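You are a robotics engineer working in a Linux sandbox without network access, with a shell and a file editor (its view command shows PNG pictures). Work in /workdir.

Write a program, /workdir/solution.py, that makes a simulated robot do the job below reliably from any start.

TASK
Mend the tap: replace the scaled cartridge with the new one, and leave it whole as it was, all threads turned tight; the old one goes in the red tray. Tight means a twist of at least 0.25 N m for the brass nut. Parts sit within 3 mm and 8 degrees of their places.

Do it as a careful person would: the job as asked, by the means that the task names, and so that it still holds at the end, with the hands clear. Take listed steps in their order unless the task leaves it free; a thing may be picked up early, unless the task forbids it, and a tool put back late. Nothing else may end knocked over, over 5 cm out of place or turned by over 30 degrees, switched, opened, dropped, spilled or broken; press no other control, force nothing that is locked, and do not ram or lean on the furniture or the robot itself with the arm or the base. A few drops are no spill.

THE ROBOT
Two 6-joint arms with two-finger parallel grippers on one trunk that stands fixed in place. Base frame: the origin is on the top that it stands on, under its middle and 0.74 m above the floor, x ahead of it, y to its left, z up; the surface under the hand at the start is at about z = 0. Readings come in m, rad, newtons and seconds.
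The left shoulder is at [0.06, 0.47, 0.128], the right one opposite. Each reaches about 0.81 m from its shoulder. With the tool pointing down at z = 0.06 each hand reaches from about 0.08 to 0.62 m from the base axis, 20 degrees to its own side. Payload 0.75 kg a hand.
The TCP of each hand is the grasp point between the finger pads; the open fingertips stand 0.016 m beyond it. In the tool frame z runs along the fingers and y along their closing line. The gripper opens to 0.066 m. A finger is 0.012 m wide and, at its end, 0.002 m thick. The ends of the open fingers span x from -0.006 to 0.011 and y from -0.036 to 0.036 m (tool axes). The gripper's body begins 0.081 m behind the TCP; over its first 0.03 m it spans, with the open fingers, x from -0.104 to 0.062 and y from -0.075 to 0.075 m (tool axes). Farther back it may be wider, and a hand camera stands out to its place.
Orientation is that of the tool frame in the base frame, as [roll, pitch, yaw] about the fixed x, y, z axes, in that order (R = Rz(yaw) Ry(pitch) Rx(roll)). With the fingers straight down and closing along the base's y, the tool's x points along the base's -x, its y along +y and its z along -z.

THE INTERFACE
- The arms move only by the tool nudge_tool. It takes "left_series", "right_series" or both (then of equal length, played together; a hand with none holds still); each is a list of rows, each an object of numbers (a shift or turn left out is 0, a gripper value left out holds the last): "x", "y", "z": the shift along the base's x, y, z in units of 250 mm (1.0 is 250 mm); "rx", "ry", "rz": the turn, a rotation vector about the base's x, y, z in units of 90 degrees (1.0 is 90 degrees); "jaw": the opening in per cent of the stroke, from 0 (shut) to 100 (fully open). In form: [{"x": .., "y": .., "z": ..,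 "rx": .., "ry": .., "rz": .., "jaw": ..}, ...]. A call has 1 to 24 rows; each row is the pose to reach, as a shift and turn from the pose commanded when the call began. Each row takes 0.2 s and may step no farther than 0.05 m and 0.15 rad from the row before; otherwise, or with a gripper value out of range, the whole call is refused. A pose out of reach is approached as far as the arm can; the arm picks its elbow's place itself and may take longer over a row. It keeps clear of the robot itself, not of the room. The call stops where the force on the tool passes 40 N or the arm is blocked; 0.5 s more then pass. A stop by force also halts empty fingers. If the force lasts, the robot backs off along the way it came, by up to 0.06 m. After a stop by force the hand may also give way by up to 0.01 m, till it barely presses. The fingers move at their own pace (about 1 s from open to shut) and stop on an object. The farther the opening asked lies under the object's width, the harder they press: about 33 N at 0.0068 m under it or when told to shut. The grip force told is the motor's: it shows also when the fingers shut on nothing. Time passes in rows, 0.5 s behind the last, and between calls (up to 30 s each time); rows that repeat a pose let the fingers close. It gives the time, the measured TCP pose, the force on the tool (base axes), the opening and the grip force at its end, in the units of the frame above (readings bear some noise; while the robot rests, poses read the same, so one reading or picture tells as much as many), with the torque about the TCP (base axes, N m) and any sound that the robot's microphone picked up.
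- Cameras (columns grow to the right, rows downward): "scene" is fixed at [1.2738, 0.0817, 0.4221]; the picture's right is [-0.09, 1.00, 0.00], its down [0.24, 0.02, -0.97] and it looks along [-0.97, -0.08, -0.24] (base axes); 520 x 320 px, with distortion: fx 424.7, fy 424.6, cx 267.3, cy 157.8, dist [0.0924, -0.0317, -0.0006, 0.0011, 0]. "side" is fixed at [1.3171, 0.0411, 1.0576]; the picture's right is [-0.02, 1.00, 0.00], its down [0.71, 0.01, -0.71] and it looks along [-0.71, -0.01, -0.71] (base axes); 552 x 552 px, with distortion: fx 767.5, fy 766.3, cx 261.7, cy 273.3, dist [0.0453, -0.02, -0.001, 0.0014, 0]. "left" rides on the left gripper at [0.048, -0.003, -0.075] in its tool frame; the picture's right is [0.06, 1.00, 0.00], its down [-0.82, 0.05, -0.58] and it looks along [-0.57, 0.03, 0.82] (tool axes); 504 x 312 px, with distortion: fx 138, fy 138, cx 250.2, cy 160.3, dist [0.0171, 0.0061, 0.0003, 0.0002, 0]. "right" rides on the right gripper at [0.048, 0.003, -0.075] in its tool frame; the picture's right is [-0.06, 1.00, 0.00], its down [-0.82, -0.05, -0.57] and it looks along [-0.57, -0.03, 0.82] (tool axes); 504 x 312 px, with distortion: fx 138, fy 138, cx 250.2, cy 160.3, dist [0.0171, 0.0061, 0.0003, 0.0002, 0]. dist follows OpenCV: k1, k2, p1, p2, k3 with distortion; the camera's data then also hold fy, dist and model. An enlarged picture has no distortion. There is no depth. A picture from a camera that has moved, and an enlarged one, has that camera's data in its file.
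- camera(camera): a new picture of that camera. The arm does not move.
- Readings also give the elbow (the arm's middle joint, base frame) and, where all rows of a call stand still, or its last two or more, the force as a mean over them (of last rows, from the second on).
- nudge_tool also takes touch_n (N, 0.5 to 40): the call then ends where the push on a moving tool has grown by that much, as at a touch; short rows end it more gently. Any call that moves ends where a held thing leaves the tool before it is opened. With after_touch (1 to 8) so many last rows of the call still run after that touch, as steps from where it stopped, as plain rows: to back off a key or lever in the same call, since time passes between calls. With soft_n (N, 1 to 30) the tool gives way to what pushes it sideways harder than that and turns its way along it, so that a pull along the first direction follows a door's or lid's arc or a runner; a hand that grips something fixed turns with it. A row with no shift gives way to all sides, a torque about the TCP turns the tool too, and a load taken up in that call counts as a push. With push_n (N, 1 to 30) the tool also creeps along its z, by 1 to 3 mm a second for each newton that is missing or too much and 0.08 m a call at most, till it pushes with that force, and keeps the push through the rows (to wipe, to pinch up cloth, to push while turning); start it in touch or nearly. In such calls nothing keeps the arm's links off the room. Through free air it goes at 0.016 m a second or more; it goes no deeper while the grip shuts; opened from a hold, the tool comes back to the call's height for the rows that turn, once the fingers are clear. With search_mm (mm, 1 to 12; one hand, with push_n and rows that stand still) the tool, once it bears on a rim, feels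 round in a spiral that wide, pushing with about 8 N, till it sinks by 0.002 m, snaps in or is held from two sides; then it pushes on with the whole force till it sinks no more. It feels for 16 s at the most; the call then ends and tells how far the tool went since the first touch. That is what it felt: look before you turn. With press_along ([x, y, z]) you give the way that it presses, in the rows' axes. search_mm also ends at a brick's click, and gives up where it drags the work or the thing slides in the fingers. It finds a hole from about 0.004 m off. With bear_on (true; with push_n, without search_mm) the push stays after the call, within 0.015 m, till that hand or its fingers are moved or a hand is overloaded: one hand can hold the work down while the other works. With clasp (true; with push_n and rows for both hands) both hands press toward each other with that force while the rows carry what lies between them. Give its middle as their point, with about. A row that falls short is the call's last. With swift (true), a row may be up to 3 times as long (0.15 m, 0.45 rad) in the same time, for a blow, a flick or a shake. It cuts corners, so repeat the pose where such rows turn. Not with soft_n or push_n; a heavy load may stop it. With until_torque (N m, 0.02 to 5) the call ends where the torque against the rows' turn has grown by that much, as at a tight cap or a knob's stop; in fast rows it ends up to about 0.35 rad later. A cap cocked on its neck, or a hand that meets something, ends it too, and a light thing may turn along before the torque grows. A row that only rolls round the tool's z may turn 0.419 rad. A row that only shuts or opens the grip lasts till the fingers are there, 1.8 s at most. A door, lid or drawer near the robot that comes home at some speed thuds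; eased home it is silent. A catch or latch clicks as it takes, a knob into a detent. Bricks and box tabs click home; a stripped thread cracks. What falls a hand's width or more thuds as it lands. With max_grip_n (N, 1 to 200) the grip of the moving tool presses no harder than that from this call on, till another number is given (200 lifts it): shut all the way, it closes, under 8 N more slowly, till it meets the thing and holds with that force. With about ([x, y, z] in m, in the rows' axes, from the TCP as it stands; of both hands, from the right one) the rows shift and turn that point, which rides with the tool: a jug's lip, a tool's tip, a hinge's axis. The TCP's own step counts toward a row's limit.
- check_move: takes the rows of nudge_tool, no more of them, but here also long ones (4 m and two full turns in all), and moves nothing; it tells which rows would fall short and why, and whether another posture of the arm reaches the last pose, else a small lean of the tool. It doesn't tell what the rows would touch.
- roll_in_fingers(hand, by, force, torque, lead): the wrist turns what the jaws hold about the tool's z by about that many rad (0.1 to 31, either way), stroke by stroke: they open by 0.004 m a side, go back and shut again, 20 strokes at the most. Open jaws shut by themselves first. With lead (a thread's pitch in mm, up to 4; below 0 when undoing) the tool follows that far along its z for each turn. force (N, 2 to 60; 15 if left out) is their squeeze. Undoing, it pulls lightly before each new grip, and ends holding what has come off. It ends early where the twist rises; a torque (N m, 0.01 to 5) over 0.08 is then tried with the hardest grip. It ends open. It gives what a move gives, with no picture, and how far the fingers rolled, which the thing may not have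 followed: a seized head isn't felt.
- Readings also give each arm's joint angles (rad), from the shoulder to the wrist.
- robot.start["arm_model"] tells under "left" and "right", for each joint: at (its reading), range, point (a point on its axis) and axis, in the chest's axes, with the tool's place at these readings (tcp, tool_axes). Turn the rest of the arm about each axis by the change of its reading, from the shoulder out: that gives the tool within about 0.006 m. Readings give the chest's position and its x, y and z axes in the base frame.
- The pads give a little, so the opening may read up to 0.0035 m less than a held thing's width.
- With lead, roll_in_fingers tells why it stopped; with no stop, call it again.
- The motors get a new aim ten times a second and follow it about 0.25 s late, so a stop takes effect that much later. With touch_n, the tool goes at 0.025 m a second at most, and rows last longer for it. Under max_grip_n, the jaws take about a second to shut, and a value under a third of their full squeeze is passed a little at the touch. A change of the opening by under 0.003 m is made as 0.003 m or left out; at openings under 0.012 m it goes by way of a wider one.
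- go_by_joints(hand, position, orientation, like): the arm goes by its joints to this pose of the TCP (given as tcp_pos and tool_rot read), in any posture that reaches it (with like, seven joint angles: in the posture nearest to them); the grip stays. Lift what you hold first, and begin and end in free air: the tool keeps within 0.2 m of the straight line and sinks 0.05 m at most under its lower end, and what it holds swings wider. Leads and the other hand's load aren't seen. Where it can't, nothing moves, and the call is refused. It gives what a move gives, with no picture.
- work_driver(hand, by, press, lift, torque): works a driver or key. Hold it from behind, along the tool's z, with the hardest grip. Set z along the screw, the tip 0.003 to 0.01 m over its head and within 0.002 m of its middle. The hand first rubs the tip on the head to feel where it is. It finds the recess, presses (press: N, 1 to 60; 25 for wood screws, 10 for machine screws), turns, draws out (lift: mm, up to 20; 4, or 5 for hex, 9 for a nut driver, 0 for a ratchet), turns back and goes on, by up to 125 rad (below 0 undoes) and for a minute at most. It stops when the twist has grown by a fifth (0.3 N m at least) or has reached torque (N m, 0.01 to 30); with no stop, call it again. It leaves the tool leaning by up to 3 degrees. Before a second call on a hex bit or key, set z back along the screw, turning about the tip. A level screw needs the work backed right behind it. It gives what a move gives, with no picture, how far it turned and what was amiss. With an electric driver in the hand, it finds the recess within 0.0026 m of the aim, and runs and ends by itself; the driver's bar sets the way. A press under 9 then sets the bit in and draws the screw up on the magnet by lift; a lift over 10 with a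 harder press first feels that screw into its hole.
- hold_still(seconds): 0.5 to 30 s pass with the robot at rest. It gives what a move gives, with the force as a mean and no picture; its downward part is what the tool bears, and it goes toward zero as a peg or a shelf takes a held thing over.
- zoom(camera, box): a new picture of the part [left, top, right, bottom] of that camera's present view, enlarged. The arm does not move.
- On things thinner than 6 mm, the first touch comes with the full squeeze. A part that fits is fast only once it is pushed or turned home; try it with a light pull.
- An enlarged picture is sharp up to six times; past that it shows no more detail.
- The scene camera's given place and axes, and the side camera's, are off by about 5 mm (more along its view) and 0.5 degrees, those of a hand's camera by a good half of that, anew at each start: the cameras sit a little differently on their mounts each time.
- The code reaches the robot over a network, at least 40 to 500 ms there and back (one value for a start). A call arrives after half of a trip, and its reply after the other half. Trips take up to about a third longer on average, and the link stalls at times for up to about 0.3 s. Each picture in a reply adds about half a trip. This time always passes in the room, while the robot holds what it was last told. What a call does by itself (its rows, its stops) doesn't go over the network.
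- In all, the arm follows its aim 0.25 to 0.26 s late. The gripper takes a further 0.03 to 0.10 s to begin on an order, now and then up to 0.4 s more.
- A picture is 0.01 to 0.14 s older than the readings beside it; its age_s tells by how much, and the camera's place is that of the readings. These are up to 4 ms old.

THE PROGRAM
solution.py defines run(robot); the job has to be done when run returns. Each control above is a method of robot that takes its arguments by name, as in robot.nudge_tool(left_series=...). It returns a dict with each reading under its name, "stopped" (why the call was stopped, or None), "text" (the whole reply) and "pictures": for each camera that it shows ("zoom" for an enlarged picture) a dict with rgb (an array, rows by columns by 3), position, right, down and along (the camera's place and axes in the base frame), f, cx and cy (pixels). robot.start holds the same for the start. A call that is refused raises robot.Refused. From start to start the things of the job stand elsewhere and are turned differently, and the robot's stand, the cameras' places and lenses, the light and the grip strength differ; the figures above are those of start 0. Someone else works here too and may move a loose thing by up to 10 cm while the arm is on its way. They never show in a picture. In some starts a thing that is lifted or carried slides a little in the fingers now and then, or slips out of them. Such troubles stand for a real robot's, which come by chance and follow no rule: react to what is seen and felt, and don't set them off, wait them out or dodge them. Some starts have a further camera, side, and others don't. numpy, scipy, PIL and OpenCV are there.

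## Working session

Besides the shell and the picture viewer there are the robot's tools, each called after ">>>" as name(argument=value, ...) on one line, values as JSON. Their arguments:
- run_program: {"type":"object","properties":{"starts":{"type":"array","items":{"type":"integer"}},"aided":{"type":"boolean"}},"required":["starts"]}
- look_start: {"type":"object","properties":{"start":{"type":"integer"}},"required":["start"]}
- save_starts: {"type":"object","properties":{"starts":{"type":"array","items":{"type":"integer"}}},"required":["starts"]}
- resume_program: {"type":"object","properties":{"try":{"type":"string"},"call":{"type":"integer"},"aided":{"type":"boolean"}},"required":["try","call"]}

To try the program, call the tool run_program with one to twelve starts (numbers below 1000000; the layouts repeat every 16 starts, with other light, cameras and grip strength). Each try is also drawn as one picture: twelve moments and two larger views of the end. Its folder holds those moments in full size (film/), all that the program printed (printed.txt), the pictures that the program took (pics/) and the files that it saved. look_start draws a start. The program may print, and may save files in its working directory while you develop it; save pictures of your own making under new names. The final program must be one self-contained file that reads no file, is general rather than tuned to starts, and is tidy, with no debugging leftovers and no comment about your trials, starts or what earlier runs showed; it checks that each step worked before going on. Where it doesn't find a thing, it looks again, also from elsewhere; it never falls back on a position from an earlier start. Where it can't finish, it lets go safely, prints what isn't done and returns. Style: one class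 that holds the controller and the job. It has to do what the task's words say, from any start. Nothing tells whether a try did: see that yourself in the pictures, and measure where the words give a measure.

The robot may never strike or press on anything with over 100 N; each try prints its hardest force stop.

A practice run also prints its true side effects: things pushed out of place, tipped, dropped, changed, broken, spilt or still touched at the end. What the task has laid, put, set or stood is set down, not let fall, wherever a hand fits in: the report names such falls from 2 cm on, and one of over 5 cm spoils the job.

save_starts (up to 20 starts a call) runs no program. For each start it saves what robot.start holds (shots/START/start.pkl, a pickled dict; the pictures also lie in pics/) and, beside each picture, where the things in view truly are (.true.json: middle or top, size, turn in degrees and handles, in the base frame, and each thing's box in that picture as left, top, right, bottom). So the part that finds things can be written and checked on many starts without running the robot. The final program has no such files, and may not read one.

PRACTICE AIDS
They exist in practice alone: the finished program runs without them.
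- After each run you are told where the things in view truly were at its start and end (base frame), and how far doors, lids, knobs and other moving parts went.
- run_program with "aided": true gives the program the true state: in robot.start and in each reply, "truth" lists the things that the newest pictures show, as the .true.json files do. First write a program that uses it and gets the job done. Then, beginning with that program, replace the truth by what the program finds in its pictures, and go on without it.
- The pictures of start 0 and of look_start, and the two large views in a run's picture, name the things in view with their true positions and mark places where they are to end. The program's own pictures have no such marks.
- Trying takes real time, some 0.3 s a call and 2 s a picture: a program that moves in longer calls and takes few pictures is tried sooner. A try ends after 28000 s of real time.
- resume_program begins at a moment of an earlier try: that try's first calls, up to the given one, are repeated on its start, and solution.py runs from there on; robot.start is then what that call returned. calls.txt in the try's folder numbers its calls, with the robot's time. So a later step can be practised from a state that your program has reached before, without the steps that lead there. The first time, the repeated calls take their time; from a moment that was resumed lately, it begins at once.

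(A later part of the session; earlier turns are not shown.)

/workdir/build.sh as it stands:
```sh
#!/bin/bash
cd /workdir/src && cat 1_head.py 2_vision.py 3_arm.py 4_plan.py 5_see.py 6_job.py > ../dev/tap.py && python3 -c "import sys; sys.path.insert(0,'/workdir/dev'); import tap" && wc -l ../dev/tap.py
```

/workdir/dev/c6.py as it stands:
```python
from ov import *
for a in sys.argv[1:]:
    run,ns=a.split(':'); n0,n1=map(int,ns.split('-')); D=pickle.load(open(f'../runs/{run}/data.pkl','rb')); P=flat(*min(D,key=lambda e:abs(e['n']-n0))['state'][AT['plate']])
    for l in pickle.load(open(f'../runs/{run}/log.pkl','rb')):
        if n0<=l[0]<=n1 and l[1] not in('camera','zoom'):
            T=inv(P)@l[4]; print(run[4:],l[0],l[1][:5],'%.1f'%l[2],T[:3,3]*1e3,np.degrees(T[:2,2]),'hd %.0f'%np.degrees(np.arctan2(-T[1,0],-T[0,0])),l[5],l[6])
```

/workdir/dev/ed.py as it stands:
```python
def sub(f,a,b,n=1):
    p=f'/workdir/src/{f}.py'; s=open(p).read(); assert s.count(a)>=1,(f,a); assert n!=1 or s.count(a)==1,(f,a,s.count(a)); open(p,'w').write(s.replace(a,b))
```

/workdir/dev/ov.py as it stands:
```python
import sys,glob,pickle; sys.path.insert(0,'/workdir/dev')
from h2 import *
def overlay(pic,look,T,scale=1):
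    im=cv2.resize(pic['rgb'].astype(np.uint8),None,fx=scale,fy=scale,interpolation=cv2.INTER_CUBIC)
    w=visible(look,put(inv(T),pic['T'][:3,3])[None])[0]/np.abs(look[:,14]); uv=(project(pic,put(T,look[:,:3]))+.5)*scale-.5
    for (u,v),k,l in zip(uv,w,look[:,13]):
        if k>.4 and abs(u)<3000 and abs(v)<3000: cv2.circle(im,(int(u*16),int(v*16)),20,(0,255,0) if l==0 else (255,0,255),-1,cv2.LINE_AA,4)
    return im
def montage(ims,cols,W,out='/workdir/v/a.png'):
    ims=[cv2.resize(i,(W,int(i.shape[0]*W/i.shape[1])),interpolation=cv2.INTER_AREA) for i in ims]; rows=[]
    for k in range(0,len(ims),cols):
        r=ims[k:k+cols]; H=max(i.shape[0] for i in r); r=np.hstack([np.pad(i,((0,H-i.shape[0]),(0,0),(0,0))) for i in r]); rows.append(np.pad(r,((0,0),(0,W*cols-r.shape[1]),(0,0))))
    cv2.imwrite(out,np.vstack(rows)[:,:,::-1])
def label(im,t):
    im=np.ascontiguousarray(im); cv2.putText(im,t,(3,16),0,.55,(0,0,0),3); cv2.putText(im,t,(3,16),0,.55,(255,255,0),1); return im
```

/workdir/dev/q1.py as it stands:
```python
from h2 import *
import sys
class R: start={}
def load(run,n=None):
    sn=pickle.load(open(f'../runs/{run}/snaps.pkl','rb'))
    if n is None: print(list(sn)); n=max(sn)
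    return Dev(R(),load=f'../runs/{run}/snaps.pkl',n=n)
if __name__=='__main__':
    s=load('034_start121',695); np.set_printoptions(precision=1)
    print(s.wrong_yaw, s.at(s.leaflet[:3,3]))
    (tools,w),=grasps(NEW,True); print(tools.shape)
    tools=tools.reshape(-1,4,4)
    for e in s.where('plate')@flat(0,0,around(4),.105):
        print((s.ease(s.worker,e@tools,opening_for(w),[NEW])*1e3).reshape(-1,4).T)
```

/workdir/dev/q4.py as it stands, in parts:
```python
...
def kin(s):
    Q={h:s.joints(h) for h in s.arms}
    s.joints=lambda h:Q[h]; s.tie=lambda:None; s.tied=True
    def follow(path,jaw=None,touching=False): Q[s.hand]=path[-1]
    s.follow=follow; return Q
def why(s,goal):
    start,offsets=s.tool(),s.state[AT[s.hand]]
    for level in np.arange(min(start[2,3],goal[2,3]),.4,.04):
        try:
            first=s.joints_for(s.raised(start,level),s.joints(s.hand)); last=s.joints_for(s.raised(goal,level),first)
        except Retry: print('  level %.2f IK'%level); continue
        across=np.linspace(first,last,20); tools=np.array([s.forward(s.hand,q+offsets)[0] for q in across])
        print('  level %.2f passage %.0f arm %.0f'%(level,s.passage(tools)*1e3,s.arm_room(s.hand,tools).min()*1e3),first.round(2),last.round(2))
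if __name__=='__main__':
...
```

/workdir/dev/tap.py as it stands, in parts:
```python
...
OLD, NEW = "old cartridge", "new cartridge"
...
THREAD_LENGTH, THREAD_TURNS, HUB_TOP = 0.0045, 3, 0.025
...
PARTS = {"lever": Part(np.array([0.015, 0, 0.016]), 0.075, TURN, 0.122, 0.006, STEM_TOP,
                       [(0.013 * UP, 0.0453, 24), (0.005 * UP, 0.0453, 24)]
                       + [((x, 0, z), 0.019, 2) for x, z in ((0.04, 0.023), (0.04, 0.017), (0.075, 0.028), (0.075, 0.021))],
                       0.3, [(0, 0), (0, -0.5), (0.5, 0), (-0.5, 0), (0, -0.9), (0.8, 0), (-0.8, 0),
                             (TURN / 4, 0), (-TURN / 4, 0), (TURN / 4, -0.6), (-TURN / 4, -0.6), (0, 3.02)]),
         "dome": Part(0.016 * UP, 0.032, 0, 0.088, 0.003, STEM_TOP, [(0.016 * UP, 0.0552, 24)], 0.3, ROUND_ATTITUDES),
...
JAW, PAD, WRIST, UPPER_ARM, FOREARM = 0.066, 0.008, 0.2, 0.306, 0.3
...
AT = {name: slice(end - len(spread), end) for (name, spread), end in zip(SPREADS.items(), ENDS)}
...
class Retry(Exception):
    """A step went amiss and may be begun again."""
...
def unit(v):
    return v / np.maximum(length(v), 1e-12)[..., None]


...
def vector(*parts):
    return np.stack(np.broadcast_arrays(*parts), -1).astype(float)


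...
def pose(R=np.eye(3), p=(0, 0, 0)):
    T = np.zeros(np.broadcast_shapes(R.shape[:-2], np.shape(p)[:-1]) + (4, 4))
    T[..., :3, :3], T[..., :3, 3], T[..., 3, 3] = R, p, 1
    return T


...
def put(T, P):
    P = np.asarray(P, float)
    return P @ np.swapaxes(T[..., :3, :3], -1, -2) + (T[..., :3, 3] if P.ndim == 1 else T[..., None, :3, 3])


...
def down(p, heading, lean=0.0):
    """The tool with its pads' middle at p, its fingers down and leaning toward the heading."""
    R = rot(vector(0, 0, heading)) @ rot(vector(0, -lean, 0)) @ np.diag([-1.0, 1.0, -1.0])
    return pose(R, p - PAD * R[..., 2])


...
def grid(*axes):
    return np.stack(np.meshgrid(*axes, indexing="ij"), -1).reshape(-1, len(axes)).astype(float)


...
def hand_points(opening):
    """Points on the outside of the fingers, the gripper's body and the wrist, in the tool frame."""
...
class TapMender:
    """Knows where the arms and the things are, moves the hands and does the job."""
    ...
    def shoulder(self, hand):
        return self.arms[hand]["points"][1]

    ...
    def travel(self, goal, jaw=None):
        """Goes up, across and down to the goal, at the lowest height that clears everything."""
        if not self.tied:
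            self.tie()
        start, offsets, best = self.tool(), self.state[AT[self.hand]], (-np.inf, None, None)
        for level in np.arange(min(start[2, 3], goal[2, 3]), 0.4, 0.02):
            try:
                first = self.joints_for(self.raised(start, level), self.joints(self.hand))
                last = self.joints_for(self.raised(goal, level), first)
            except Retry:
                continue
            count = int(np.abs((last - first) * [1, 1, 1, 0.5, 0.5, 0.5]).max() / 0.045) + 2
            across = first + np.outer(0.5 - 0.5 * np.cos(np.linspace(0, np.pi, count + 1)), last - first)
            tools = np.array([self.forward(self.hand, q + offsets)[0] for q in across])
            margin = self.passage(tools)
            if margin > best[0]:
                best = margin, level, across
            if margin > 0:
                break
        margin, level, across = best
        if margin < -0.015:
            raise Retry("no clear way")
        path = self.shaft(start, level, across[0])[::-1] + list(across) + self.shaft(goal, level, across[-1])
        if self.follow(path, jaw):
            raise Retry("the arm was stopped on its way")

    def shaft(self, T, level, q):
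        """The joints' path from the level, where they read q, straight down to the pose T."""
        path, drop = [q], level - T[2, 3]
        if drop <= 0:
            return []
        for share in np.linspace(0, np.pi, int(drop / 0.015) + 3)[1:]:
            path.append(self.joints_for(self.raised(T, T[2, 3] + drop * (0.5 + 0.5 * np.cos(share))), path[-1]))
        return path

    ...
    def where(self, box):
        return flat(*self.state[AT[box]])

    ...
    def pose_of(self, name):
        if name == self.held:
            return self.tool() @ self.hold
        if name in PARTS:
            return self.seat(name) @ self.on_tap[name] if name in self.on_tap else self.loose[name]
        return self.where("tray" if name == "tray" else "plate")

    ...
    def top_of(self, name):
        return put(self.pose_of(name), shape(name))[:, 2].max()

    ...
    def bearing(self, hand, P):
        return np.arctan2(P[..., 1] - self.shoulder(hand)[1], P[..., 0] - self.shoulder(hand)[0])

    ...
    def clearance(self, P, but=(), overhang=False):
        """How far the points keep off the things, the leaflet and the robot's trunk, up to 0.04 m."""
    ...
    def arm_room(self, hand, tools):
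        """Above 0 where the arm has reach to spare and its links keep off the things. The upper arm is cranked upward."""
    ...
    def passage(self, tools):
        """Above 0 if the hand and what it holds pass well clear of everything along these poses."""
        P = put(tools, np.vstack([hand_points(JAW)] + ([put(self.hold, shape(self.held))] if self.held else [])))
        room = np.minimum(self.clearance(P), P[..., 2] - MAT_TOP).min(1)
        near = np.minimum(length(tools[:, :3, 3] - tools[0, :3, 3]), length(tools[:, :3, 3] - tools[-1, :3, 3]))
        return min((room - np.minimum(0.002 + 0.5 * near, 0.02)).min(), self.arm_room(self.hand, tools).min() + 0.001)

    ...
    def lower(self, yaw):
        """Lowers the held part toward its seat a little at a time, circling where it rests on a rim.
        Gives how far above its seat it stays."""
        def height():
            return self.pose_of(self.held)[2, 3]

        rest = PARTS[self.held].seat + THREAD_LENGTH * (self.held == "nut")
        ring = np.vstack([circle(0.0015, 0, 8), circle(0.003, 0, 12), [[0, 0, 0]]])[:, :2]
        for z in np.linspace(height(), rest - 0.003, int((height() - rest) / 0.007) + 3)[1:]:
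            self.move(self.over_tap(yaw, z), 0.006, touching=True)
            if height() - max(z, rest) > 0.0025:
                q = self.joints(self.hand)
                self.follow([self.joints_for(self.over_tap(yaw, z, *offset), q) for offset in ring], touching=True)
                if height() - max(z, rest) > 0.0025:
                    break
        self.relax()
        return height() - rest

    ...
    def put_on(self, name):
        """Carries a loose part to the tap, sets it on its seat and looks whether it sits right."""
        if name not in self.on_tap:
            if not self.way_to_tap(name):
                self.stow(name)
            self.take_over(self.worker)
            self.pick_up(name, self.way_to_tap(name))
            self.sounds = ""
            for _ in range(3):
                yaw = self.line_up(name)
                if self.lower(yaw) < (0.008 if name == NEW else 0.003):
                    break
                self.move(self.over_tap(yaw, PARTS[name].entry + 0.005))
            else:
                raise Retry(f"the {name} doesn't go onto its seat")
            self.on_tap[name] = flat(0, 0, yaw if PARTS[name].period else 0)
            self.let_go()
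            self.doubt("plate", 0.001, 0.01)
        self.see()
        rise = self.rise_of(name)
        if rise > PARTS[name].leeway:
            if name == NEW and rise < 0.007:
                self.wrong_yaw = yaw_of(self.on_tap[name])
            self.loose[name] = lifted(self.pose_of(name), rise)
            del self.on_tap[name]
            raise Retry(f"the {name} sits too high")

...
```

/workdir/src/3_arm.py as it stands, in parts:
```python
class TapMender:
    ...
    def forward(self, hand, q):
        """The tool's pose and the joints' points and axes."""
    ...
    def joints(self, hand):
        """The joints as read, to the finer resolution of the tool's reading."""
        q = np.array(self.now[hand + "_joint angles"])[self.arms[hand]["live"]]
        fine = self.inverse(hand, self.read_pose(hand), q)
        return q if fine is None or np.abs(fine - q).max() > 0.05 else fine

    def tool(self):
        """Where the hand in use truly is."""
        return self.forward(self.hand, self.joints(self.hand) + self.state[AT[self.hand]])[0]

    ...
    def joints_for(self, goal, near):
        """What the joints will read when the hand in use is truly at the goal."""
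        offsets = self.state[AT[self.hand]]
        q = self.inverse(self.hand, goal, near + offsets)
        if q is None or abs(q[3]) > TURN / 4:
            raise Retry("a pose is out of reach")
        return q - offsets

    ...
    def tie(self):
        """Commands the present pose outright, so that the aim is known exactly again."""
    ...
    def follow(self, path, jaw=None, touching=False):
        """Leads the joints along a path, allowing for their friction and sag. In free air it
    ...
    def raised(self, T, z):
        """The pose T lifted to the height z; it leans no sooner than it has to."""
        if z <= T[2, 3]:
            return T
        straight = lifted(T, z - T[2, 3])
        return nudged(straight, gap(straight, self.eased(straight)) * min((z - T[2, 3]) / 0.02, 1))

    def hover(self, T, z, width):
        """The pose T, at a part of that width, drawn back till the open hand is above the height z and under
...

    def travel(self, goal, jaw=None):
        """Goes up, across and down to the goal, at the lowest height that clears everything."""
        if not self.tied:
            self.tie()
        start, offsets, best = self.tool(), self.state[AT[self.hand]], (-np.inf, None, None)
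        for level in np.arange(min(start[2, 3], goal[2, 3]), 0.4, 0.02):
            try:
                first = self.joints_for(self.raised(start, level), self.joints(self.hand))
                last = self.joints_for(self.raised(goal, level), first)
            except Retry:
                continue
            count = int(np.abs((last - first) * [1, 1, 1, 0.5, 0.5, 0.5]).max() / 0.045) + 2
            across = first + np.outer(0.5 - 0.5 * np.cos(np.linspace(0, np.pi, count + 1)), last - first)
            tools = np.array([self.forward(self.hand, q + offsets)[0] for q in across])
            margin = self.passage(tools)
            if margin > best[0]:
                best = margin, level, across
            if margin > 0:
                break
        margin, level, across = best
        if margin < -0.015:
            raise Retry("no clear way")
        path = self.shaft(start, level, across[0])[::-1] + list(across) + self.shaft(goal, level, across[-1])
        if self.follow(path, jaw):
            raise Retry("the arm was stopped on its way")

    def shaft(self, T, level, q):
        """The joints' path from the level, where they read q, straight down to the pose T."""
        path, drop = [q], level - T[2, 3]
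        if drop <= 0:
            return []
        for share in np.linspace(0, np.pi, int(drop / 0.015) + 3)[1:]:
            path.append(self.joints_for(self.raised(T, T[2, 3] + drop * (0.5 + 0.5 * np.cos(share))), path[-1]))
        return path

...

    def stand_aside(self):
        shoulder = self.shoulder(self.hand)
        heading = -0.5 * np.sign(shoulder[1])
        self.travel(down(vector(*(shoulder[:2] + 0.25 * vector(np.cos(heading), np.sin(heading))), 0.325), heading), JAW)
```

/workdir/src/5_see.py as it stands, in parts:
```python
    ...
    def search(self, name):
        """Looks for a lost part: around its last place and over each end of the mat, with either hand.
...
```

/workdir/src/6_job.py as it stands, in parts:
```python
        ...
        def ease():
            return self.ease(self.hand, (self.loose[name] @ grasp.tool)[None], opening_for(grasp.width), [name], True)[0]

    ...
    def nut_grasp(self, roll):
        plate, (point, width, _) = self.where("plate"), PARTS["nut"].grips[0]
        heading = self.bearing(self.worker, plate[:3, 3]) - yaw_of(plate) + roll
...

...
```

```bash
cd /workdir/dev; export OMP_NUM_THREADS=1 OPENBLAS_NUM_THREADS=1; cat > r10.py <<'E'
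from q4 import *
s=load('037_start149',88); Q=kin(s); np.set_printoptions(precision=2)
print(s.at(s.tool()[:3,3]),s.tool()[:3,2],Q[s.hand],s.ease(s.hand,s.tool()[None])*1e3)
g=s.hover(s.pose_of('nut')@s.nut_grasp(0).tool,s.top_of('nut')+.015,JAW); why(s,g)
start,offsets=s.tool(),s.state[AT[s.hand]]
for level in (.2,.25,.3):
    first=s.joints_for(s.raised(start,level),s.joints(s.hand)); last=s.joints_for(s.raised(g,level),first)
    for q in np.linspace(first,last,10):
        T=s.forward(s.hand,q+offsets)[0]; P=put(T,hand_points(JAW)); c=s.clearance(P); i=c.argmin()
        print(level,T[:3,3],'clear %.0f'%(c.min()*1e3),P[i],hand_points(JAW)[i],'arm %.0f'%(s.arm_room(s.hand,T[None])[0]*1e3))
E
python3 r10.py
```

```text
[-200  142   60] [ 0.02  0.   -1.  ] [1.7  0.07 2.07 0.04 0.95 1.72] [18.99]
  level 0.06 passage -24 arm 10 [1.7  0.07 2.07 0.04 0.95 1.72] [ 1.06  0.22  1.56  0.07  1.31 -0.02]
  level 0.10 passage -22 arm 10 [1.7  0.   2.   0.04 1.08 1.72] [ 1.06  0.22  1.56  0.07  1.31 -0.02]
  level 0.14 passage -21 arm 10 [ 1.7  -0.05  1.92  0.04  1.22  1.71] [ 1.06  0.22  1.56  0.07  1.31 -0.02]
  level 0.18 passage -21 arm 10 [ 1.7  -0.08  1.81  0.04  1.35  1.71] [ 1.06  0.2   1.47  0.07  1.42 -0.02]
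  level 0.22 passage -21 arm 10 [ 1.7  -0.09  1.7   0.05  1.48  1.71] [ 1.06  0.19  1.34  0.07  1.55 -0.02]
  level 0.26 passage -21 arm 10 [ 1.7  -0.09  1.56  0.04  1.62  1.71] [ 1.06  0.21  1.19  0.07  1.69 -0.02]
  level 0.30 passage -21 arm 10 [ 1.7  -0.07  1.4   0.04  1.75  1.7 ] [ 1.06  0.25  0.99  0.07  1.85 -0.02]
  level 0.34 passage -22 arm 4 [ 1.7  -0.02  1.21  0.04  1.9   1.7 ] [ 1.06  0.33  0.71  0.07  2.04 -0.02]
  level 0.38 passage -18 arm 2 [1.7  0.05 0.97 0.04 2.07 1.7 ] [ 1.06  0.28  0.65  0.07  1.98 -0.02]
0.2 [ 0.01 -0.14  0.2 ] clear 13 [ 0.01 -0.07  0.28] [ 0.    0.07 -0.08] arm 10
0.2 [ 0.03 -0.13  0.2 ] clear 4 [-0.01 -0.06  0.28] [ 0.03  0.07 -0.08] arm 10
0.2 [ 0.06 -0.12  0.2 ] clear -1 [ 0.01 -0.05  0.31] [ 0.03  0.07 -0.1 ] arm 10
0.2 [ 0.08 -0.11  0.2 ] clear 2 [ 0.03 -0.05  0.31] [ 0.03  0.07 -0.1 ] arm 10
0.2 [ 0.11 -0.1   0.2 ] clear 13 [ 0.05 -0.05  0.31] [ 0.03  0.07 -0.1 ] arm 10
0.2 [ 0.14 -0.1   0.2 ] clear 31 [ 0.07 -0.05  0.31] [ 0.03  0.07 -0.1 ] arm 10
0.2 [ 0.16 -0.1   0.2 ] clear 40 [ 0.19 -0.12  0.19] [-0.01 -0.03  0.02] arm 10
0.2 [ 0.19 -0.1   0.2 ] clear 40 [ 0.22 -0.11  0.19] [-0.01 -0.03  0.02] arm 10
0.2 [ 0.22 -0.1   0.2 ] clear 40 [ 0.25 -0.11  0.19] [-0.01 -0.03  0.02] arm 10
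0.2 [ 0.25 -0.1   0.2 ] clear 40 [ 0.29 -0.11  0.18] [-0.01 -0.03  0.02] arm 10
0.25 [ 0.01 -0.14  0.25] clear 13 [ 0.01 -0.07  0.33] [ 0.    0.07 -0.08] arm 10
0.25 [ 0.03 -0.13  0.25] clear 4 [-0.01 -0.06  0.33] [ 0.03  0.07 -0.08] arm 10
0.25 [ 0.06 -0.12  0.25] clear -1 [ 0.01 -0.05  0.36] [ 0.03  0.07 -0.1 ] arm 10
0.25 [ 0.08 -0.11  0.25] clear 2 [ 0.03 -0.05  0.36] [ 0.03  0.07 -0.1 ] arm 10
0.25 [ 0.11 -0.1   0.25] clear 13 [ 0.05 -0.05  0.36] [ 0.03  0.07 -0.1 ] arm 10
0.25 [ 0.14 -0.1   0.25] clear 31 [ 0.07 -0.05  0.36] [ 0.03  0.07 -0.1 ] arm 10
0.25 [ 0.16 -0.1   0.25] clear 40 [ 0.19 -0.12  0.24] [-0.01 -0.03  0.02] arm 10
0.25 [ 0.19 -0.1   0.25] clear 40 [ 0.22 -0.11  0.24] [-0.01 -0.03  0.02] arm 10
0.25 [ 0.22 -0.1   0.25] clear 40 [ 0.25 -0.11  0.24] [-0.01 -0.03  0.02] arm 10
0.25 [ 0.25 -0.1   0.25] clear 40 [ 0.29 -0.11  0.23] [-0.01 -0.03  0.02] arm 10
0.3 [ 0.01 -0.14  0.3 ] clear 13 [ 0.01 -0.07  0.38] [ 0.    0.07 -0.08] arm 10
0.3 [ 0.03 -0.13  0.3 ] clear 4 [-0.01 -0.06  0.38] [ 0.03  0.07 -0.08] arm 10
0.3 [ 0.06 -0.12  0.3 ] clear -1 [ 0.01 -0.05  0.41] [ 0.03  0.07 -0.1 ] arm 10
0.3 [ 0.08 -0.11  0.3 ] clear 2 [ 0.03 -0.05  0.41] [ 0.03  0.07 -0.1 ] arm 10
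0.3 [ 0.11 -0.1   0.3 ] clear 13 [ 0.05 -0.05  0.41] [ 0.03  0.07 -0.1 ] arm 10
0.3 [ 0.14 -0.1   0.3 ] clear 31 [ 0.07 -0.05  0.41] [ 0.03  0.07 -0.1 ] arm 10
0.3 [ 0.16 -0.1   0.3 ] clear 40 [ 0.19 -0.12  0.29] [-0.01 -0.03  0.02] arm 10
0.3 [ 0.19 -0.1   0.3 ] clear 40 [ 0.22 -0.11  0.29] [-0.01 -0.03  0.02] arm 10
0.3 [ 0.22 -0.1   0.3 ] clear 40 [ 0.25 -0.11  0.29] [-0.01 -0.03  0.02] arm 10
0.3 [ 0.25 -0.1   0.3 ] clear 40 [ 0.29 -0.11  0.28] [-0.01 -0.03  0.02] arm 10
```

```bash
cd /workdir/dev; export OMP_NUM_THREADS=1 OPENBLAS_NUM_THREADS=1; cat > r11.py <<'E'
import re,glob,sys,numpy as np
R={}
for f in sorted(glob.glob('../runs/03[2-9]*/full.txt')+glob.glob('../runs/04*/full.txt')):
    L=open(f).read().split('\n')
    for i,l in enumerate(L):
        m=re.search(r'lowered (.*) high (-?[\d.]+) calls (\d+)',l)
        if m:
            nx=[x for x in L[i+1:i+4] if 'seen '+m[1] in x]
            R.setdefault(m[1],[]).append((float(m[2]),int(m[3]),float(re.search(r'rise (-?[\d.]+)',nx[0])[1]) if nx and 'let go' in L[i+1] else None))
for k,v in R.items():
    print(k,len(v),'high pct',np.percentile([x[0] for x in v],[0,10,50,90]).round(1),'rise pct',np.percentile([x[2] for x in v if x[2] is not None],[0,10,50,90,100]).round(1))
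    print('    ',[x for x in sorted(v,key=lambda x:x[0]) if x[0]>2.2])
E
python3 r11.py; sed -n '/put_on dome/,/put_on lever/p' ../runs/037_start142/full.txt | cut -c1-170; python3 c6.py 037_start142:333-368; sed -n '/take_off old/,/put_on new/p' ../runs/037_start145/full.txt | cut -c1-170
```

```text
new cartridge 73 high pct [-2.7 -0.8  0.4  4.6] rise pct [-1.  -0.3  0.2  4.1  4.7]
     [(2.4, 7, 4.0), (2.6, 9, 4.1), (2.7, 9, 4.2), (3.1, 9, 3.7), (3.3, 9, 4.1), (3.4, 9, 3.8), (3.5, 11, 3.4), (3.7, 7, 3.8), (3.7, 9, 4.1), (3.9, 11, 4.0), (3.9, 13, 4.3), (4.0, 9, 4.2), (4.0, 11, 4.3), (4.0, 9, 3.6), (4.4, 9, 4.2), (4.5, 9, 3.3), (4.6, 9, 4.3), (4.6, 9, 3.9), (4.7, 9, 4.7), (4.8, 11, 4.0), (4.8, 9, 3.8), (4.8, 9, 3.9), (5.2, 11, 3.7), (5.9, 8, 3.8), (10.6, 9, None)]
nut 48 high pct [0.  0.4 1.1 1.7] rise pct [3.6 4.  4.4 4.7 5.3]
     [(2.4, 13, 3.6), (2.6, 9, 4.2), (2.8, 11, 4.0), (38.2, 5, None)]
dome 52 high pct [0.  0.5 1.2 3.3] rise pct [-1.  -0.8 -0.2  0.4  0.8]
     [(2.4, 10, -1.0), (3.4, 12, None), (14.0, 14, None), (14.8, 10, None), (43.7, 7, None), (44.1, 5, None), (49.9, 4, None)]
lever 55 high pct [0.  0.7 1.5 3.3] rise pct [0.  0.5 1.  1.4 3.9]
     [(2.3, 5, 0.8), (2.5, 5, 1.1), (2.7, 7, 0.3), (3.2, 7, None), (3.3, 7, None), (3.3, 7, None), (3.5, 7, None), (3.5, 7, None), (3.6, 7, None), (3.9, 7, None), (4.3, 5, None)]
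[305 499s] ===== put_on dome
[312 512s] locate dome [0.83] [123  73  24] tilt 0/0 err [-1.1 -0.7 -0.2]
[314 515s] find_again plate [0. 0.]
[315 515s] locate dome [0.84] [123  74  24] tilt 0/0 err [-0.9 -1.2 -0.1]
[320 523s] closed on dome r [121.8  74.3  33.6] tilt [ 2.1 -8.2] hd -75 F [-1.1, -0.3, 0.3] Mz -0.01 w 0.0545
[322 524s] hold dome [0.77, 0.77] d [-0.1 -0. ] 0.5 tilt 0/0 err [-1.1 -0.5 -0.4]
[326 532s] hold dome [0.9, 0.9] d [-0.1 -0.5] -0.3 tilt 0/0 err [-0.5  0.1  0.9]
[331 538s] hold dome [0.91, 0.91] d [ 0. -0.] -0.1 tilt 0/0 err [-0.8  0.1  0.2]
[344 562s] lowered dome high 14.8 calls 10 r [  1.   -0.2 127.9] tilt [-2.3 -8.5] hd -105 F [0.0, 0.9, 0.5] Mz -0.01 w 0.0543
[348 566s] hold dome [0.55, 0.79] d [ 1.9 -0.4] 9.5 tilt 9/9 err [-0.7  0.9  0.1]
[353 572s] hold dome [0.81, 0.82] d [ 0.1 -0.3] 0.1 tilt 0/0 err [-0.8  0.7  0.7]
[368 602s] lowered dome high 1.1 calls 14 r [  1.5   2.7 113.6] tilt [ -4.7 -17.4] hd -105 F [-0.3, 0.7, 0.1] Mz 0.03 w 0.0543
[368 602s] let go dome tilt 0 r [  1.5   2.7 113.6] tilt [ -4.7 -17.4] hd -105 F [-0.3, 0.7, 0.1] Mz 0.03 w 0.0543
[374 607s] seen dome 0.67 rise 0.4 tilt 1/0 err [0.3 0.4 0.9]
[374 607s] ===== put_on lever
start142 333 nudge 542.0 [  2.    1.3 167. ] [-2.3 -8.2] hd -105 0.0545 [-0.6, -1.5, -2.2]
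start142 334 nudge 543.4 [  0.1   1.5 165.8] [-2.1 -8.1] hd -105 0.0545 [1.1, 1.2, -0.9]
start142 335 nudge 545.1 [  0.7   1.3 160.9] [-2.3 -8.2] hd -105 0.0545 [5.3, 4.4, 1.6]
start142 336 nudge 546.8 [  0.4   2.  152.8] [-2.3 -8.5] hd -105 0.0545 [5.7, 4.5, 0.9]
start142 337 nudge 548.3 [  0.7   1.7 144.9] [-2.2 -8. ] hd -105 0.0545 [-3.0, -2.6, -0.9]
start142 338 nudge 549.7 [  0.   -0.1 142.3] [-2.2 -8.5] hd -105 0.0545 [0.8, 1.1, -0.2]
start142 339 nudge 551.4 [  0.4  -0.9 136.6] [-2.4 -8.7] hd -105 0.0545 [-0.1, 0.7, 5.5]
start142 340 nudge 553.1 [  1.   -0.2 129.9] [-2.3 -8.4] hd -105 0.0543 [0.7, 0.7, 1.0]
start142 341 nudge 554.8 [  1.1  -0.1 127.5] [-2.4 -8.8] hd -105 0.0543 [0.3, 0.9, 12.2]
start142 342 nudge 557.9 [  0.9   0.  127.4] [-2.1 -8.9] hd -105 0.0543 [5.8, 7.3, 1.4]
start142 343 nudge 560.9 [  1.1  -0.1 127.2] [-2.4 -8.4] hd -105 0.0543 [4.4, 4.0, 0.8]
start142 344 nudge 562.4 [  1.   -0.2 127.9] [-2.3 -8.5] hd -105 0.0543 [0.0, 0.9, 0.5]
start142 345 nudge 564.3 [  0.1   0.4 164.8] [-2.1 -8.1] hd -105 0.0543 [1.8, 2.2, 0.8]
start142 346 nudge 566.2 [  0.1   0.  165.1] [-2.3 -8.3] hd -105 0.0543 [3.0, 1.6, 0.3]
start142 349 nudge 568.8 [  0.2   2.6 163.2] [ -4.7 -16.8] hd -105 0.0543 [1.1, 1.7, -0.3]
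start142 350 nudge 570.3 [  1.1   4.3 166.1] [ -4.5 -17.1] hd -105 0.0543 [-2.9, -2.5, -1.4]
start142 351 nudge 571.8 [  1.2   1.9 164.2] [ -4.5 -17.1] hd -105 0.0543 [1.2, 0.3, -0.2]
start142 354 nudge 574.0 [  0.9   3.5 164.6] [ -4.6 -17.1] hd -105 0.0543 [2.3, 2.0, 0.3]
start142 355 nudge 575.7 [  0.8   3.7 156.7] [ -4.6 -17.2] hd -105 0.0543 [1.4, 2.1, 1.7]
start142 356 nudge 577.1 [  0.7   4.1 149.9] [ -4.5 -17.3] hd -105 0.0543 [2.3, 0.8, 1.2]
start142 357 nudge 578.6 [  1.    3.4 146.8] [ -4.5 -17.3] hd -105 0.0543 [-1.5, -1.8, -0.2]
start142 358 nudge 580.3 [  2.4   2.6 139.5] [ -4.6 -17.2] hd -105 0.0543 [-0.8, -0.3, 0.2]
start142 359 nudge 581.8 [  1.7   2.5 135.5] [ -4.5 -17.2] hd -105 0.0543 [-1.1, -0.8, 3.5]
start142 360 nudge 583.4 [  1.4   1.9 133.5] [ -4.4 -17.4] hd -105 0.0543 [-2.3, -1.5, 6.3]
start142 361 nudge 586.5 [  1.6   3.1 127.2] [ -4.6 -17.4] hd -105 0.0543 [5.6, 7.1, -2.4]
start142 362 nudge 589.6 [  1.2   2.5 126.8] [ -4.4 -17.2] hd -105 0.0543 [3.2, 3.9, -0.1]
start142 363 nudge 591.1 [  1.2   3.2 120.1] [ -4.3 -17.4] hd -105 0.0543 [-0.1, 1.2, -0.8]
start142 364 nudge 592.5 [  1.5   3.1 118.1] [ -4.5 -17.4] hd -105 0.0543 [0.0, 1.5, 3.9]
start142 365 nudge 595.6 [  1.5   3.5 118. ] [ -4.5 -17.8] hd -105 0.0543 [8.7, 7.9, -0.2]
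start142 366 nudge 598.7 [  1.7   3.  117.3] [ -4.6 -17. ] hd -105 0.0543 [1.9, 3.0, -0.2]
start142 367 nudge 600.4 [  1.4   2.6 113.5] [ -4.6 -17.4] hd -105 0.0543 [-3.5, -2.4, 7.8]
start142 368 nudge 601.8 [  1.4   2.7 113.6] [ -4.7 -17.4] hd -105 0.0543 [-0.3, 0.7, 0.1]
[141 236s] ===== take_off old cartridge
[147 244s] seen old cartridge 0.53 rise -0.7 tilt 1/0 err [-0.6 -0.5 -0.7] yaw 0
[156 255s] closed on old cartridge r [  0.4   4.2 154.8] tilt [-0.  -8.3] hd -90 F [2.1, 2.6, 1.4] Mz 0.01 w 0.0382
the fingers didn't get the old cartridge; trying again
[166 264s] closed on old cartridge r [ -0.1   0.8 135.4] tilt [-0.  -8.7] hd -90 F [-0.5, 0.7, 0.3] Mz 0.01 w 0.0078
[168 266s] hold old cartridge [0.61, 0.63] d [ 1.1 -3.7] 1.0 tilt 1/1 err [-1.3  0.4  3.6] yaw -0
[171 273s] reg  [-2.3  0.4  0.9] [(20, 36), (40, 40), (50, 54)]
[172 273s] hold old cartridge [0.72, 0.73] d [-0.8  2.2] -2.0 tilt 2/1 err [-0.6 -1.6  1.2] yaw -1
[173 275s] let go old cartridge tilt 1 r [-180.1   33.9   73.9] tilt [-4.3 -7.4] hd -120 F [-5.5, -1.7, 4.2] Mz 0.01 w 0.0078
[179 281s] locate old cartridge [0.73] [-180   33   40] tilt 1/0 err [ 0.4 -1.   1.4] yaw 1
[179 281s] ===== put_on new cartridge
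```

```bash
cd /workdir/dev; export OMP_NUM_THREADS=1 OPENBLAS_NUM_THREADS=1; cp tap.py tap_037.py; python3 - <<'E'
from ed import sub
sub('3_arm','''        for level in np.arange(min(start[2, 3], goal[2, 3]), 0.4, 0.02):
            try:
                first = self.joints_for(self.raised(start, level), self.joints(self.hand))
                last = self.joints_for(self.raised(goal, level), first)
            except Retry:
                continue
            count = int(np.abs((last - first) * [1, 1, 1, 0.5, 0.5, 0.5]).max() / 0.045) + 2
            across = first + np.outer(0.5 - 0.5 * np.cos(np.linspace(0, np.pi, count + 1)), last - first)
            tools''','''        for bow, level in grid([0, 0.05, 0.1], np.arange(min(start[2, 3], goal[2, 3]), 0.4, 0.02)):
            try:
                across = self.crossing(self.raised(start, level), self.raised(goal, level), bow)
            except Retry:
                continue
            tools''')
sub('3_arm','''            if margin > best[0]:
                best = margin, level, across
''','''            if margin - 0.02 * bow > best[0]:
                best = margin - 0.02 * bow, level, across
''')
sub('3_arm','''    def shaft(self''','''    def crossing(self, start, goal, bow):
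        """The joints' path from one pose to another, bowed toward the shoulder by so much."""
        first = self.joints_for(start, self.joints(self.hand))
        last = self.joints_for(goal, first)
        halfway = (first + last) / 2
        T = self.forward(self.hand, halfway + self.state[AT[self.hand]])[0]
        inward = self.joints_for(pose(p=bow * unit((self.shoulder(self.hand) - T[:3, 3]) * [1, 1, 0])) @ T, halfway) - halfway
        count = int(((np.abs(last - first) + 2 * np.abs(inward)) * [1, 1, 1, 0.5, 0.5, 0.5]).max() / 0.045) + 2
        share = 0.5 - 0.5 * np.cos(np.linspace(0, np.pi, count + 1))
        return first + np.outer(share, last - first) + np.outer(4 * share * (1 - share), inward)

    def shaft(self''')
sub('6_job','''        rest = PARTS[self.held].seat + THREAD_LENGTH * (self.held == "nut")
''','''        def caught(z):
            """High up, where there is no rim to rest on, the hand may just trail."""
            return height() - max(z, rest) > (0.0025 if height() < rest + 0.028 else 0.012)

        rest = PARTS[self.held].seat + THREAD_LENGTH * (self.held == "nut")
''')
sub('6_job','''            if height() - max(z, rest) > 0.0025:
                q =''','''            if caught(z):
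                q =''')
sub('6_job','''                if height() - max(z, rest) > 0.0025:
                    break''','''                if caught(z):
                    break''')
sub('6_job','(0.008 if name == NEW else 0.003)','{NEW: 0.008, "nut": 0.003}.get(name, 0.005)')
E
../build.sh; cat > r12.py <<'E'
# random journeys between the poses that the job uses
from q4 import *
import tap_037
run,n=sys.argv[1],int(sys.argv[2])
s=load(run,n); Q=kin(s); rng=np.random.default_rng(0); np.set_printoptions(precision=2)
s.fixed_cameras=[]
for hand in s.arms:
    s.hand=hand; G=[]
    P=put(s.where('mat'),rng.uniform([-.3,-.15,0],[.37,.23,0],(4000,3))); P[:,2]=rng.choice([.06,.09,.14,.19,.23],len(P))
    T=down(P,s.bearing(hand,P)+rng.uniform(-2.6,2.6,len(P)),rng.choice([0,0,.15,.3,.6],len(P)))
    T=T[(s.ease(hand,T)>0)&(s.clearance(put(T,hand_points(JAW))).min(1)>.004)]
    q0=Q[hand]; R=[]
    for k in range(int(sys.argv[3])):
        a,b=T[rng.integers(len(T),size=2)]
        try: qa=s.joints_for(a,np.array([0,.2,1.5,0,1.3,0])+np.r_[q0[0],0,0,0,0,0])
        except Retry: continue
        r=[]
        for f in (tap_037.TapMender.travel,TapMender.travel):
            Q[hand]=qa; t0=time.time()
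            try: f(s,b); r.append(0)
            except (Retry,tap_037.Retry) as e: r.append(1); msg=e
        R.append(r+[time.time()-t0])
        if r[1]: print(' ',hand,msg,a[:3,3],a[:3,2],b[:3,3],b[:3,2])
    R=np.array(R); print(run,hand,len(T),len(R),'fail old/new',R[:,:2].sum(0),'time',R[:,2].mean(),R[:,2].max())
    Q[hand]=q0
E
(python3 r12.py 037_start149 88 250 & python3 r12.py 037_start144 $(python3 -c "
import pickle;print(sorted(pickle.load(open('../runs/037_start144/snaps.pkl','rb')))[4])") 250; wait)
```

```text
1840 ../dev/tap.py
037_start144 left 1217 250 fail old/new [0. 0.] time 0.01558660125732422 0.5319638252258301
037_start144 right 1440 250 fail old/new [0. 0.] time 0.028764981269836426 0.7648806571960449
  left no clear way [ 0.07 -0.17  0.2 ] [-0.09 -0.56 -0.83] [0.14 0.03 0.2 ] [-0.07 -0.13 -0.99]
037_start149 left 984 250 fail old/new [2. 1.] time 0.017034178733825685 0.3722505569458008
  right no clear way [ 0.03 -0.19  0.24] [ 0.  0. -1.] [0.17 0.02 0.2 ] [ 0.  0. -1.]
  right no clear way [-0.01 -0.16  0.2 ] [ 0.24  0.51 -0.83] [0.27 0.1  0.1 ] [ 0.05  0.56 -0.83]
037_start149 right 1897 250 fail old/new [18.  2.] time 0.06393054962158203 0.681462287902832
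```

```bash
cd /workdir/dev; export OMP_NUM_THREADS=1 OPENBLAS_NUM_THREADS=1; python3 - <<'E'
from ed import sub
sub('3_arm','''        inward = self.joints_for(pose(p=bow * unit((self.shoulder(self.hand) - T[:3, 3]) * [1, 1, 0])) @ T, halfway) - halfway
        count = int(((np.abs(last - first) + 2 * np.abs(inward)) *''','''        aside = self.joints_for(pose(p=bow * unit(T[:3, 3] * [1, 1, 0])) @ T, halfway) - halfway
        count = int(((np.abs(last - first) + 2 * np.abs(aside)) *''')
sub('3_arm','(1 - share), inward)','(1 - share), aside)')
sub('3_arm','bowed toward the shoulder by so much','bowed away from the trunk by so much')
E
../build.sh; (python3 r12.py 037_start149 88 600 & python3 r12.py 037_start150 $(python3 -c "
import pickle;print(sorted(pickle.load(open('../runs/037_start150/snaps.pkl','rb')))[5])") 600; wait)
```

```text
1840 ../dev/tap.py
  left no clear way [-0.09 -0.13  0.07] [ 0.41 -0.39 -0.83] [0.21 0.04 0.2 ] [ 0.09 -0.12 -0.99]
  left no clear way [0.19 0.02 0.07] [ 0.07 -0.13 -0.99] [-0.09 -0.13  0.07] [ 0.41 -0.39 -0.83]
  left no clear way [-0.09 -0.13  0.07] [ 0.41 -0.39 -0.83] [0.27 0.04 0.07] [ 0.15 -0.25 -0.96]
  left no clear way [0.42 0.19 0.1 ] [ 0.15 -0.26 -0.96] [-0.09 -0.13  0.07] [ 0.41 -0.39 -0.83]
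037_start150 left 1059 600 fail old/new [5. 4.] time 0.015798120101292928 0.6858527660369873
  right no clear way [ 0.26 -0.29  0.07] [ 0.09  0.12 -0.99] [-0.05 -0.13  0.2 ] [ 0.  0. -1.]
  right no clear way [ 0.04 -0.14  0.2 ] [-0.14  0.06 -0.99] [ 0.36 -0.12  0.2 ] [ 0.15  0.   -0.99]
  right no clear way [-0.09 -0.14  0.15] [ 0.  0. -1.] [ 0.34 -0.08  0.15] [ 0.  0. -1.]
  right no clear way [0.2  0.03 0.07] [ 0.  0. -1.] [-0.08 -0.14  0.2 ] [ 0.  0. -1.]
  right no clear way [ 0.04 -0.14  0.2 ] [-0.14  0.06 -0.99] [0.33 0.04 0.15] [ 0.24  0.18 -0.96]
  right no clear way [ 0.44 -0.12  0.2 ] [ 0.  0. -1.] [-0.08 -0.13  0.2 ] [-0.15  0.01 -0.99]
  right no clear way [-0.1  -0.14  0.24] [ 0.  0. -1.] [ 0.34 -0.02  0.15] [ 0.  0. -1.]
  right no clear way [-0.09 -0.14  0.15] [ 0.  0. -1.] [ 0.37 -0.14  0.2 ] [-0.21  0.53 -0.83]
  right no clear way [-0.02 -0.13  0.24] [ 0.11  0.55 -0.83] [ 0.42 -0.07  0.2 ] [ 0.34  0.45 -0.83]
037_start150 right 1934 600 fail old/new [40.  9.] time 0.05649045030275981 0.7689030170440674
037_start149 left 984 600 fail old/new [2. 0.] time 0.01217012325922648 0.49576258659362793
  right no clear way [-0.05 -0.13  0.2 ] [ 0.  0. -1.] [ 0.43 -0.14  0.24] [ 0.  0. -1.]
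  right no clear way [ 0.39 -0.05  0.07] [ 0.  0. -1.] [-0.03 -0.15  0.07] [ 0.  0. -1.]
  right no clear way [0.37 0.13 0.07] [ 0.33  0.46 -0.83] [-0.03 -0.13  0.2 ] [-0.45  0.33 -0.83]
  right no clear way [0.45 0.04 0.1 ] [ 0.44  0.36 -0.83] [ 0.01 -0.18  0.2 ] [ 0.  0. -1.]
  right no clear way [0.34 0.04 0.15] [ 0.21  0.21 -0.96] [-0.08 -0.17  0.1 ] [-0.29 -0.03 -0.96]
  right no clear way [ 0.01 -0.15  0.2 ] [ 0.  0. -1.] [0.4  0.03 0.24] [ 0.18  0.54 -0.83]
  right no clear way [ 0.4  -0.08  0.2 ] [-0.24  0.17 -0.96] [-0.09 -0.13  0.2 ] [-0.15  0.01 -0.99]
  right no clear way [-0.04 -0.16  0.24] [-0.07  0.56 -0.83] [ 0.43 -0.04  0.24] [ 0.48  0.29 -0.83]
  right no clear way [ 0.05 -0.13  0.15] [-0.12 -0.09 -0.99] [0.37 0.13 0.07] [ 0.33  0.46 -0.83]
  right no clear way [ 0.42 -0.07  0.07] [ 0.  0. -1.] [-0.1  -0.13  0.2 ] [ 0.  0. -1.]
  right no clear way [-0.   -0.15  0.24] [-0.21  0.21 -0.96] [0.21 0.03 0.15] [ 0.49  0.28 -0.83]
  right no clear way [ 0.3  -0.25  0.2 ] [ 0.  0. -1.] [-0.09 -0.13  0.1 ] [ 0.  0. -1.]
  right no clear way [-0.01 -0.2   0.1 ] [ 0.  0. -1.] [0.29 0.09 0.15] [ 0.35  0.45 -0.83]
037_start149 right 1893 600 fail old/new [49. 13.] time 0.0613837997118632 0.7322630882263184
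```

```bash
cd /workdir/dev; export OMP_NUM_THREADS=1 OPENBLAS_NUM_THREADS=1; python3 - <<'E'
import re
p='/workdir/src/3_arm.py'; s=open(p).read()
a=s.index('    def travel(self'); b=s.index('    def shaft(self')
s=s[:a]+'''    def travel(self, goal, jaw=None):
        """Goes to the goal; where the trunk or the leaflet is in the way, with the arm drawn in meanwhile."""
        if not self.tied:
            self.tie()
        margin, path = self.route(self.joints(self.hand), goal)
        if margin < -0.005:
            out, there = self.route(self.joints(self.hand), self.drawn_in(self.bearing(self.hand, np.zeros(3))))
            back, on = self.route(there[-1], goal)
            if min(out, back) > margin + 0.004:
                margin, path = min(out, back), there + on
        if margin < -0.015:
            raise Retry("no clear way")
        if self.follow(path, jaw):
            raise Retry("the arm was stopped on its way")

    def route(self, q, goal):
        """The margin and the joints' path of the way from q up, across and down to the goal, at the lowest
        height that clears everything."""
        offsets, best = self.state[AT[self.hand]], (-np.inf, [q])
        start = self.forward(self.hand, q + offsets)[0]
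        for level in np.arange(min(start[2, 3], goal[2, 3]), 0.4, 0.02):
            with suppress(Retry):
                first = self.joints_for(self.raised(start, level), q)
                last = self.joints_for(self.raised(goal, level), first)
                count = int(np.abs((last - first) * [1, 1, 1, 0.5, 0.5, 0.5]).max() / 0.045) + 2
                across = first + np.outer(0.5 - 0.5 * np.cos(np.linspace(0, np.pi, count + 1)), last - first)
                margin = self.passage(np.array([self.forward(self.hand, q + offsets)[0] for q in across]))
                if margin > best[0]:
                    best = margin, self.shaft(start, level, first)[::-1] + list(across) + self.shaft(goal, level, last)
                if margin > 0:
                    break
        return best

'''+s[b:]
a=s.index('    def stand_aside(self')
s=s[:a]+'''    def drawn_in(self, heading):
        """The pose of the hand held high and near its shoulder, toward that heading."""
        return down(vector(*(self.shoulder(self.hand) + 0.25 * vector(np.cos(heading), np.sin(heading), 0))[:2], 0.325), heading)

    def stand_aside(self):
        self.travel(self.drawn_in(-0.5 * np.sign(self.shoulder(self.hand)[1])), JAW)
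'''
open(p,'w').write(s)
E
../build.sh; (python3 r12.py 037_start149 88 600 & python3 r12.py 037_start150 $(python3 -c "
import pickle;print(sorted(pickle.load(open('../runs/037_start150/snaps.pkl','rb')))[5])") 600; wait);  (python3 r12.py 037_start147 $(python3 -c "
import pickle;print(sorted(pickle.load(open('../runs/037_start147/snaps.pkl','rb')))[5])") 600 & python3 r12.py 037_start144 $(python3 -c "
import pickle;print(sorted(pickle.load(open('../runs/037_start144/snaps.pkl','rb')))[4])") 600; wait)
```

```text
1841 ../dev/tap.py
  left no clear way [-0.09 -0.13  0.07] [ 0.41 -0.39 -0.83] [0.21 0.04 0.2 ] [ 0.09 -0.12 -0.99]
  left no clear way [0.19 0.02 0.07] [ 0.07 -0.13 -0.99] [-0.09 -0.13  0.07] [ 0.41 -0.39 -0.83]
  left no clear way [0.14 0.01 0.24] [-0.11  0.1  -0.99] [ 0.16 -0.05  0.15] [ 0.14 -0.55 -0.83]
  left no clear way [-0.09 -0.13  0.07] [ 0.41 -0.39 -0.83] [0.27 0.04 0.07] [ 0.15 -0.25 -0.96]
  left no clear way [0.42 0.19 0.1 ] [ 0.15 -0.26 -0.96] [-0.09 -0.13  0.07] [ 0.41 -0.39 -0.83]
037_start150 left 1059 600 fail old/new [5. 5.] time 0.018875083128611247 1.263627290725708
  right no clear way [0.25 0.01 0.15] [ 0.  0. -1.] [ 0.08 -0.16  0.1 ] [ 0.49 -0.29 -0.83]
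  right no clear way [ 0.06 -0.29  0.07] [ 0.42 -0.38 -0.83] [0.21 0.04 0.1 ] [ 0.  0. -1.]
  right no clear way [0.18 0.03 0.1 ] [ 0.09 -0.28 -0.96] [ 0.08 -0.13  0.15] [ 0.02  0.15 -0.99]
  right no clear way [ 0.05 -0.25  0.2 ] [ 0.  0. -1.] [0.12 0.06 0.2 ] [-0.41  0.39 -0.83]
  right no clear way [0.35 0.04 0.07] [-0.18  0.23 -0.96] [-0.03 -0.21  0.15] [-0.28 -0.08 -0.96]
  right no clear way [0.29 0.05 0.07] [ 0.  0. -1.] [ 0.04 -0.16  0.2 ] [ 0.  0. -1.]
  right no clear way [0.2  0.03 0.07] [ 0.  0. -1.] [-0.08 -0.14  0.2 ] [ 0.  0. -1.]
  right no clear way [ 0.05 -0.25  0.2 ] [ 0.  0. -1.] [0.16 0.03 0.1 ] [ 0.  0. -1.]
  right no clear way [0.22 0.03 0.1 ] [ 0.49  0.29 -0.83] [ 0.03 -0.19  0.24] [ 0.  0. -1.]
  right no clear way [0.25 0.06 0.07] [ 0.  0. -1.] [ 0.04 -0.16  0.2 ] [ 0.  0. -1.]
037_start150 right 1934 600 fail old/new [40. 10.] time 0.09467759688695272 1.6851108074188232
  left no clear way [0.13 0.01 0.24] [-0.11  0.1  -0.99] [0.2  0.04 0.2 ] [ 0.09 -0.12 -0.99]
  left no clear way [ 0.07 -0.17  0.2 ] [-0.09 -0.56 -0.83] [0.14 0.03 0.2 ] [-0.07 -0.13 -0.99]
037_start149 left 984 600 fail old/new [2. 2.] time 0.017278692722320556 0.7201533317565918
  right no clear way [0.37 0.13 0.07] [ 0.33  0.46 -0.83] [-0.03 -0.13  0.2 ] [-0.45  0.33 -0.83]
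  right no clear way [ 0.06 -0.21  0.07] [ 0.  0. -1.] [0.22 0.09 0.2 ] [ 0.4   0.4  -0.83]
  right no clear way [ 0.13 -0.09  0.07] [ 0.  0. -1.] [-0.1  -0.13  0.2 ] [ 0.  0. -1.]
  right no clear way [-0.05 -0.17  0.1 ] [ 0.  0. -1.] [0.2  0.02 0.15] [-0.14  0.05 -0.99]
  right no clear way [0.25 0.06 0.1 ] [ 0.  0. -1.] [-0.01 -0.2   0.1 ] [-0.48 -0.29 -0.83]
  right no clear way [0.14 0.02 0.2 ] [-0.26  0.5  -0.83] [ 0.01 -0.18  0.2 ] [-0.21  0.21 -0.96]
  right no clear way [ 0.05 -0.13  0.15] [-0.12 -0.09 -0.99] [0.37 0.13 0.07] [ 0.33  0.46 -0.83]
  right no clear way [-0.   -0.15  0.24] [-0.21  0.21 -0.96] [0.21 0.03 0.15] [ 0.49  0.28 -0.83]
  right no clear way [ 0.08 -0.22  0.2 ] [ 0.52 -0.21 -0.83] [ 0.19 -0.    0.15] [-0.3  -0.01 -0.96]
  right no clear way [-0.01 -0.2   0.1 ] [ 0.  0. -1.] [0.29 0.09 0.15] [ 0.35  0.45 -0.83]
  right no clear way [0.26 0.01 0.1 ] [ 0.  0. -1.] [ 0.01 -0.18  0.2 ] [ 0.14  0.06 -0.99]
  right no clear way [ 0.06 -0.2   0.24] [ 0.  0. -1.] [ 0.14 -0.05  0.15] [-0.04  0.14 -0.99]
  right no clear way [ 0.18 -0.02  0.1 ] [-0.14  0.05 -0.99] [-0.09 -0.13  0.1 ] [ 0.  0. -1.]
037_start149 right 1893 600 fail old/new [49. 13.] time 0.10295924663543701 1.4394631385803223
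037_start147 left 1183 600 fail old/new [0. 0.] time 0.014057975212732951 1.5381534099578857
037_start147 right 1432 600 fail old/new [0. 0.] time 0.02596355398495992 0.270521879196167
  left no clear way [ 0.15 -0.04  0.07] [ 0.12  0.09 -0.99] [0.18 0.16 0.15] [ 0.5   0.25 -0.83]
037_start144 left 1217 600 fail old/new [1. 1.] time 0.01603456974029541 0.8445312976837158
037_start144 right 1401 600 fail old/new [0. 0.] time 0.028375126123428344 0.3263685703277588
```

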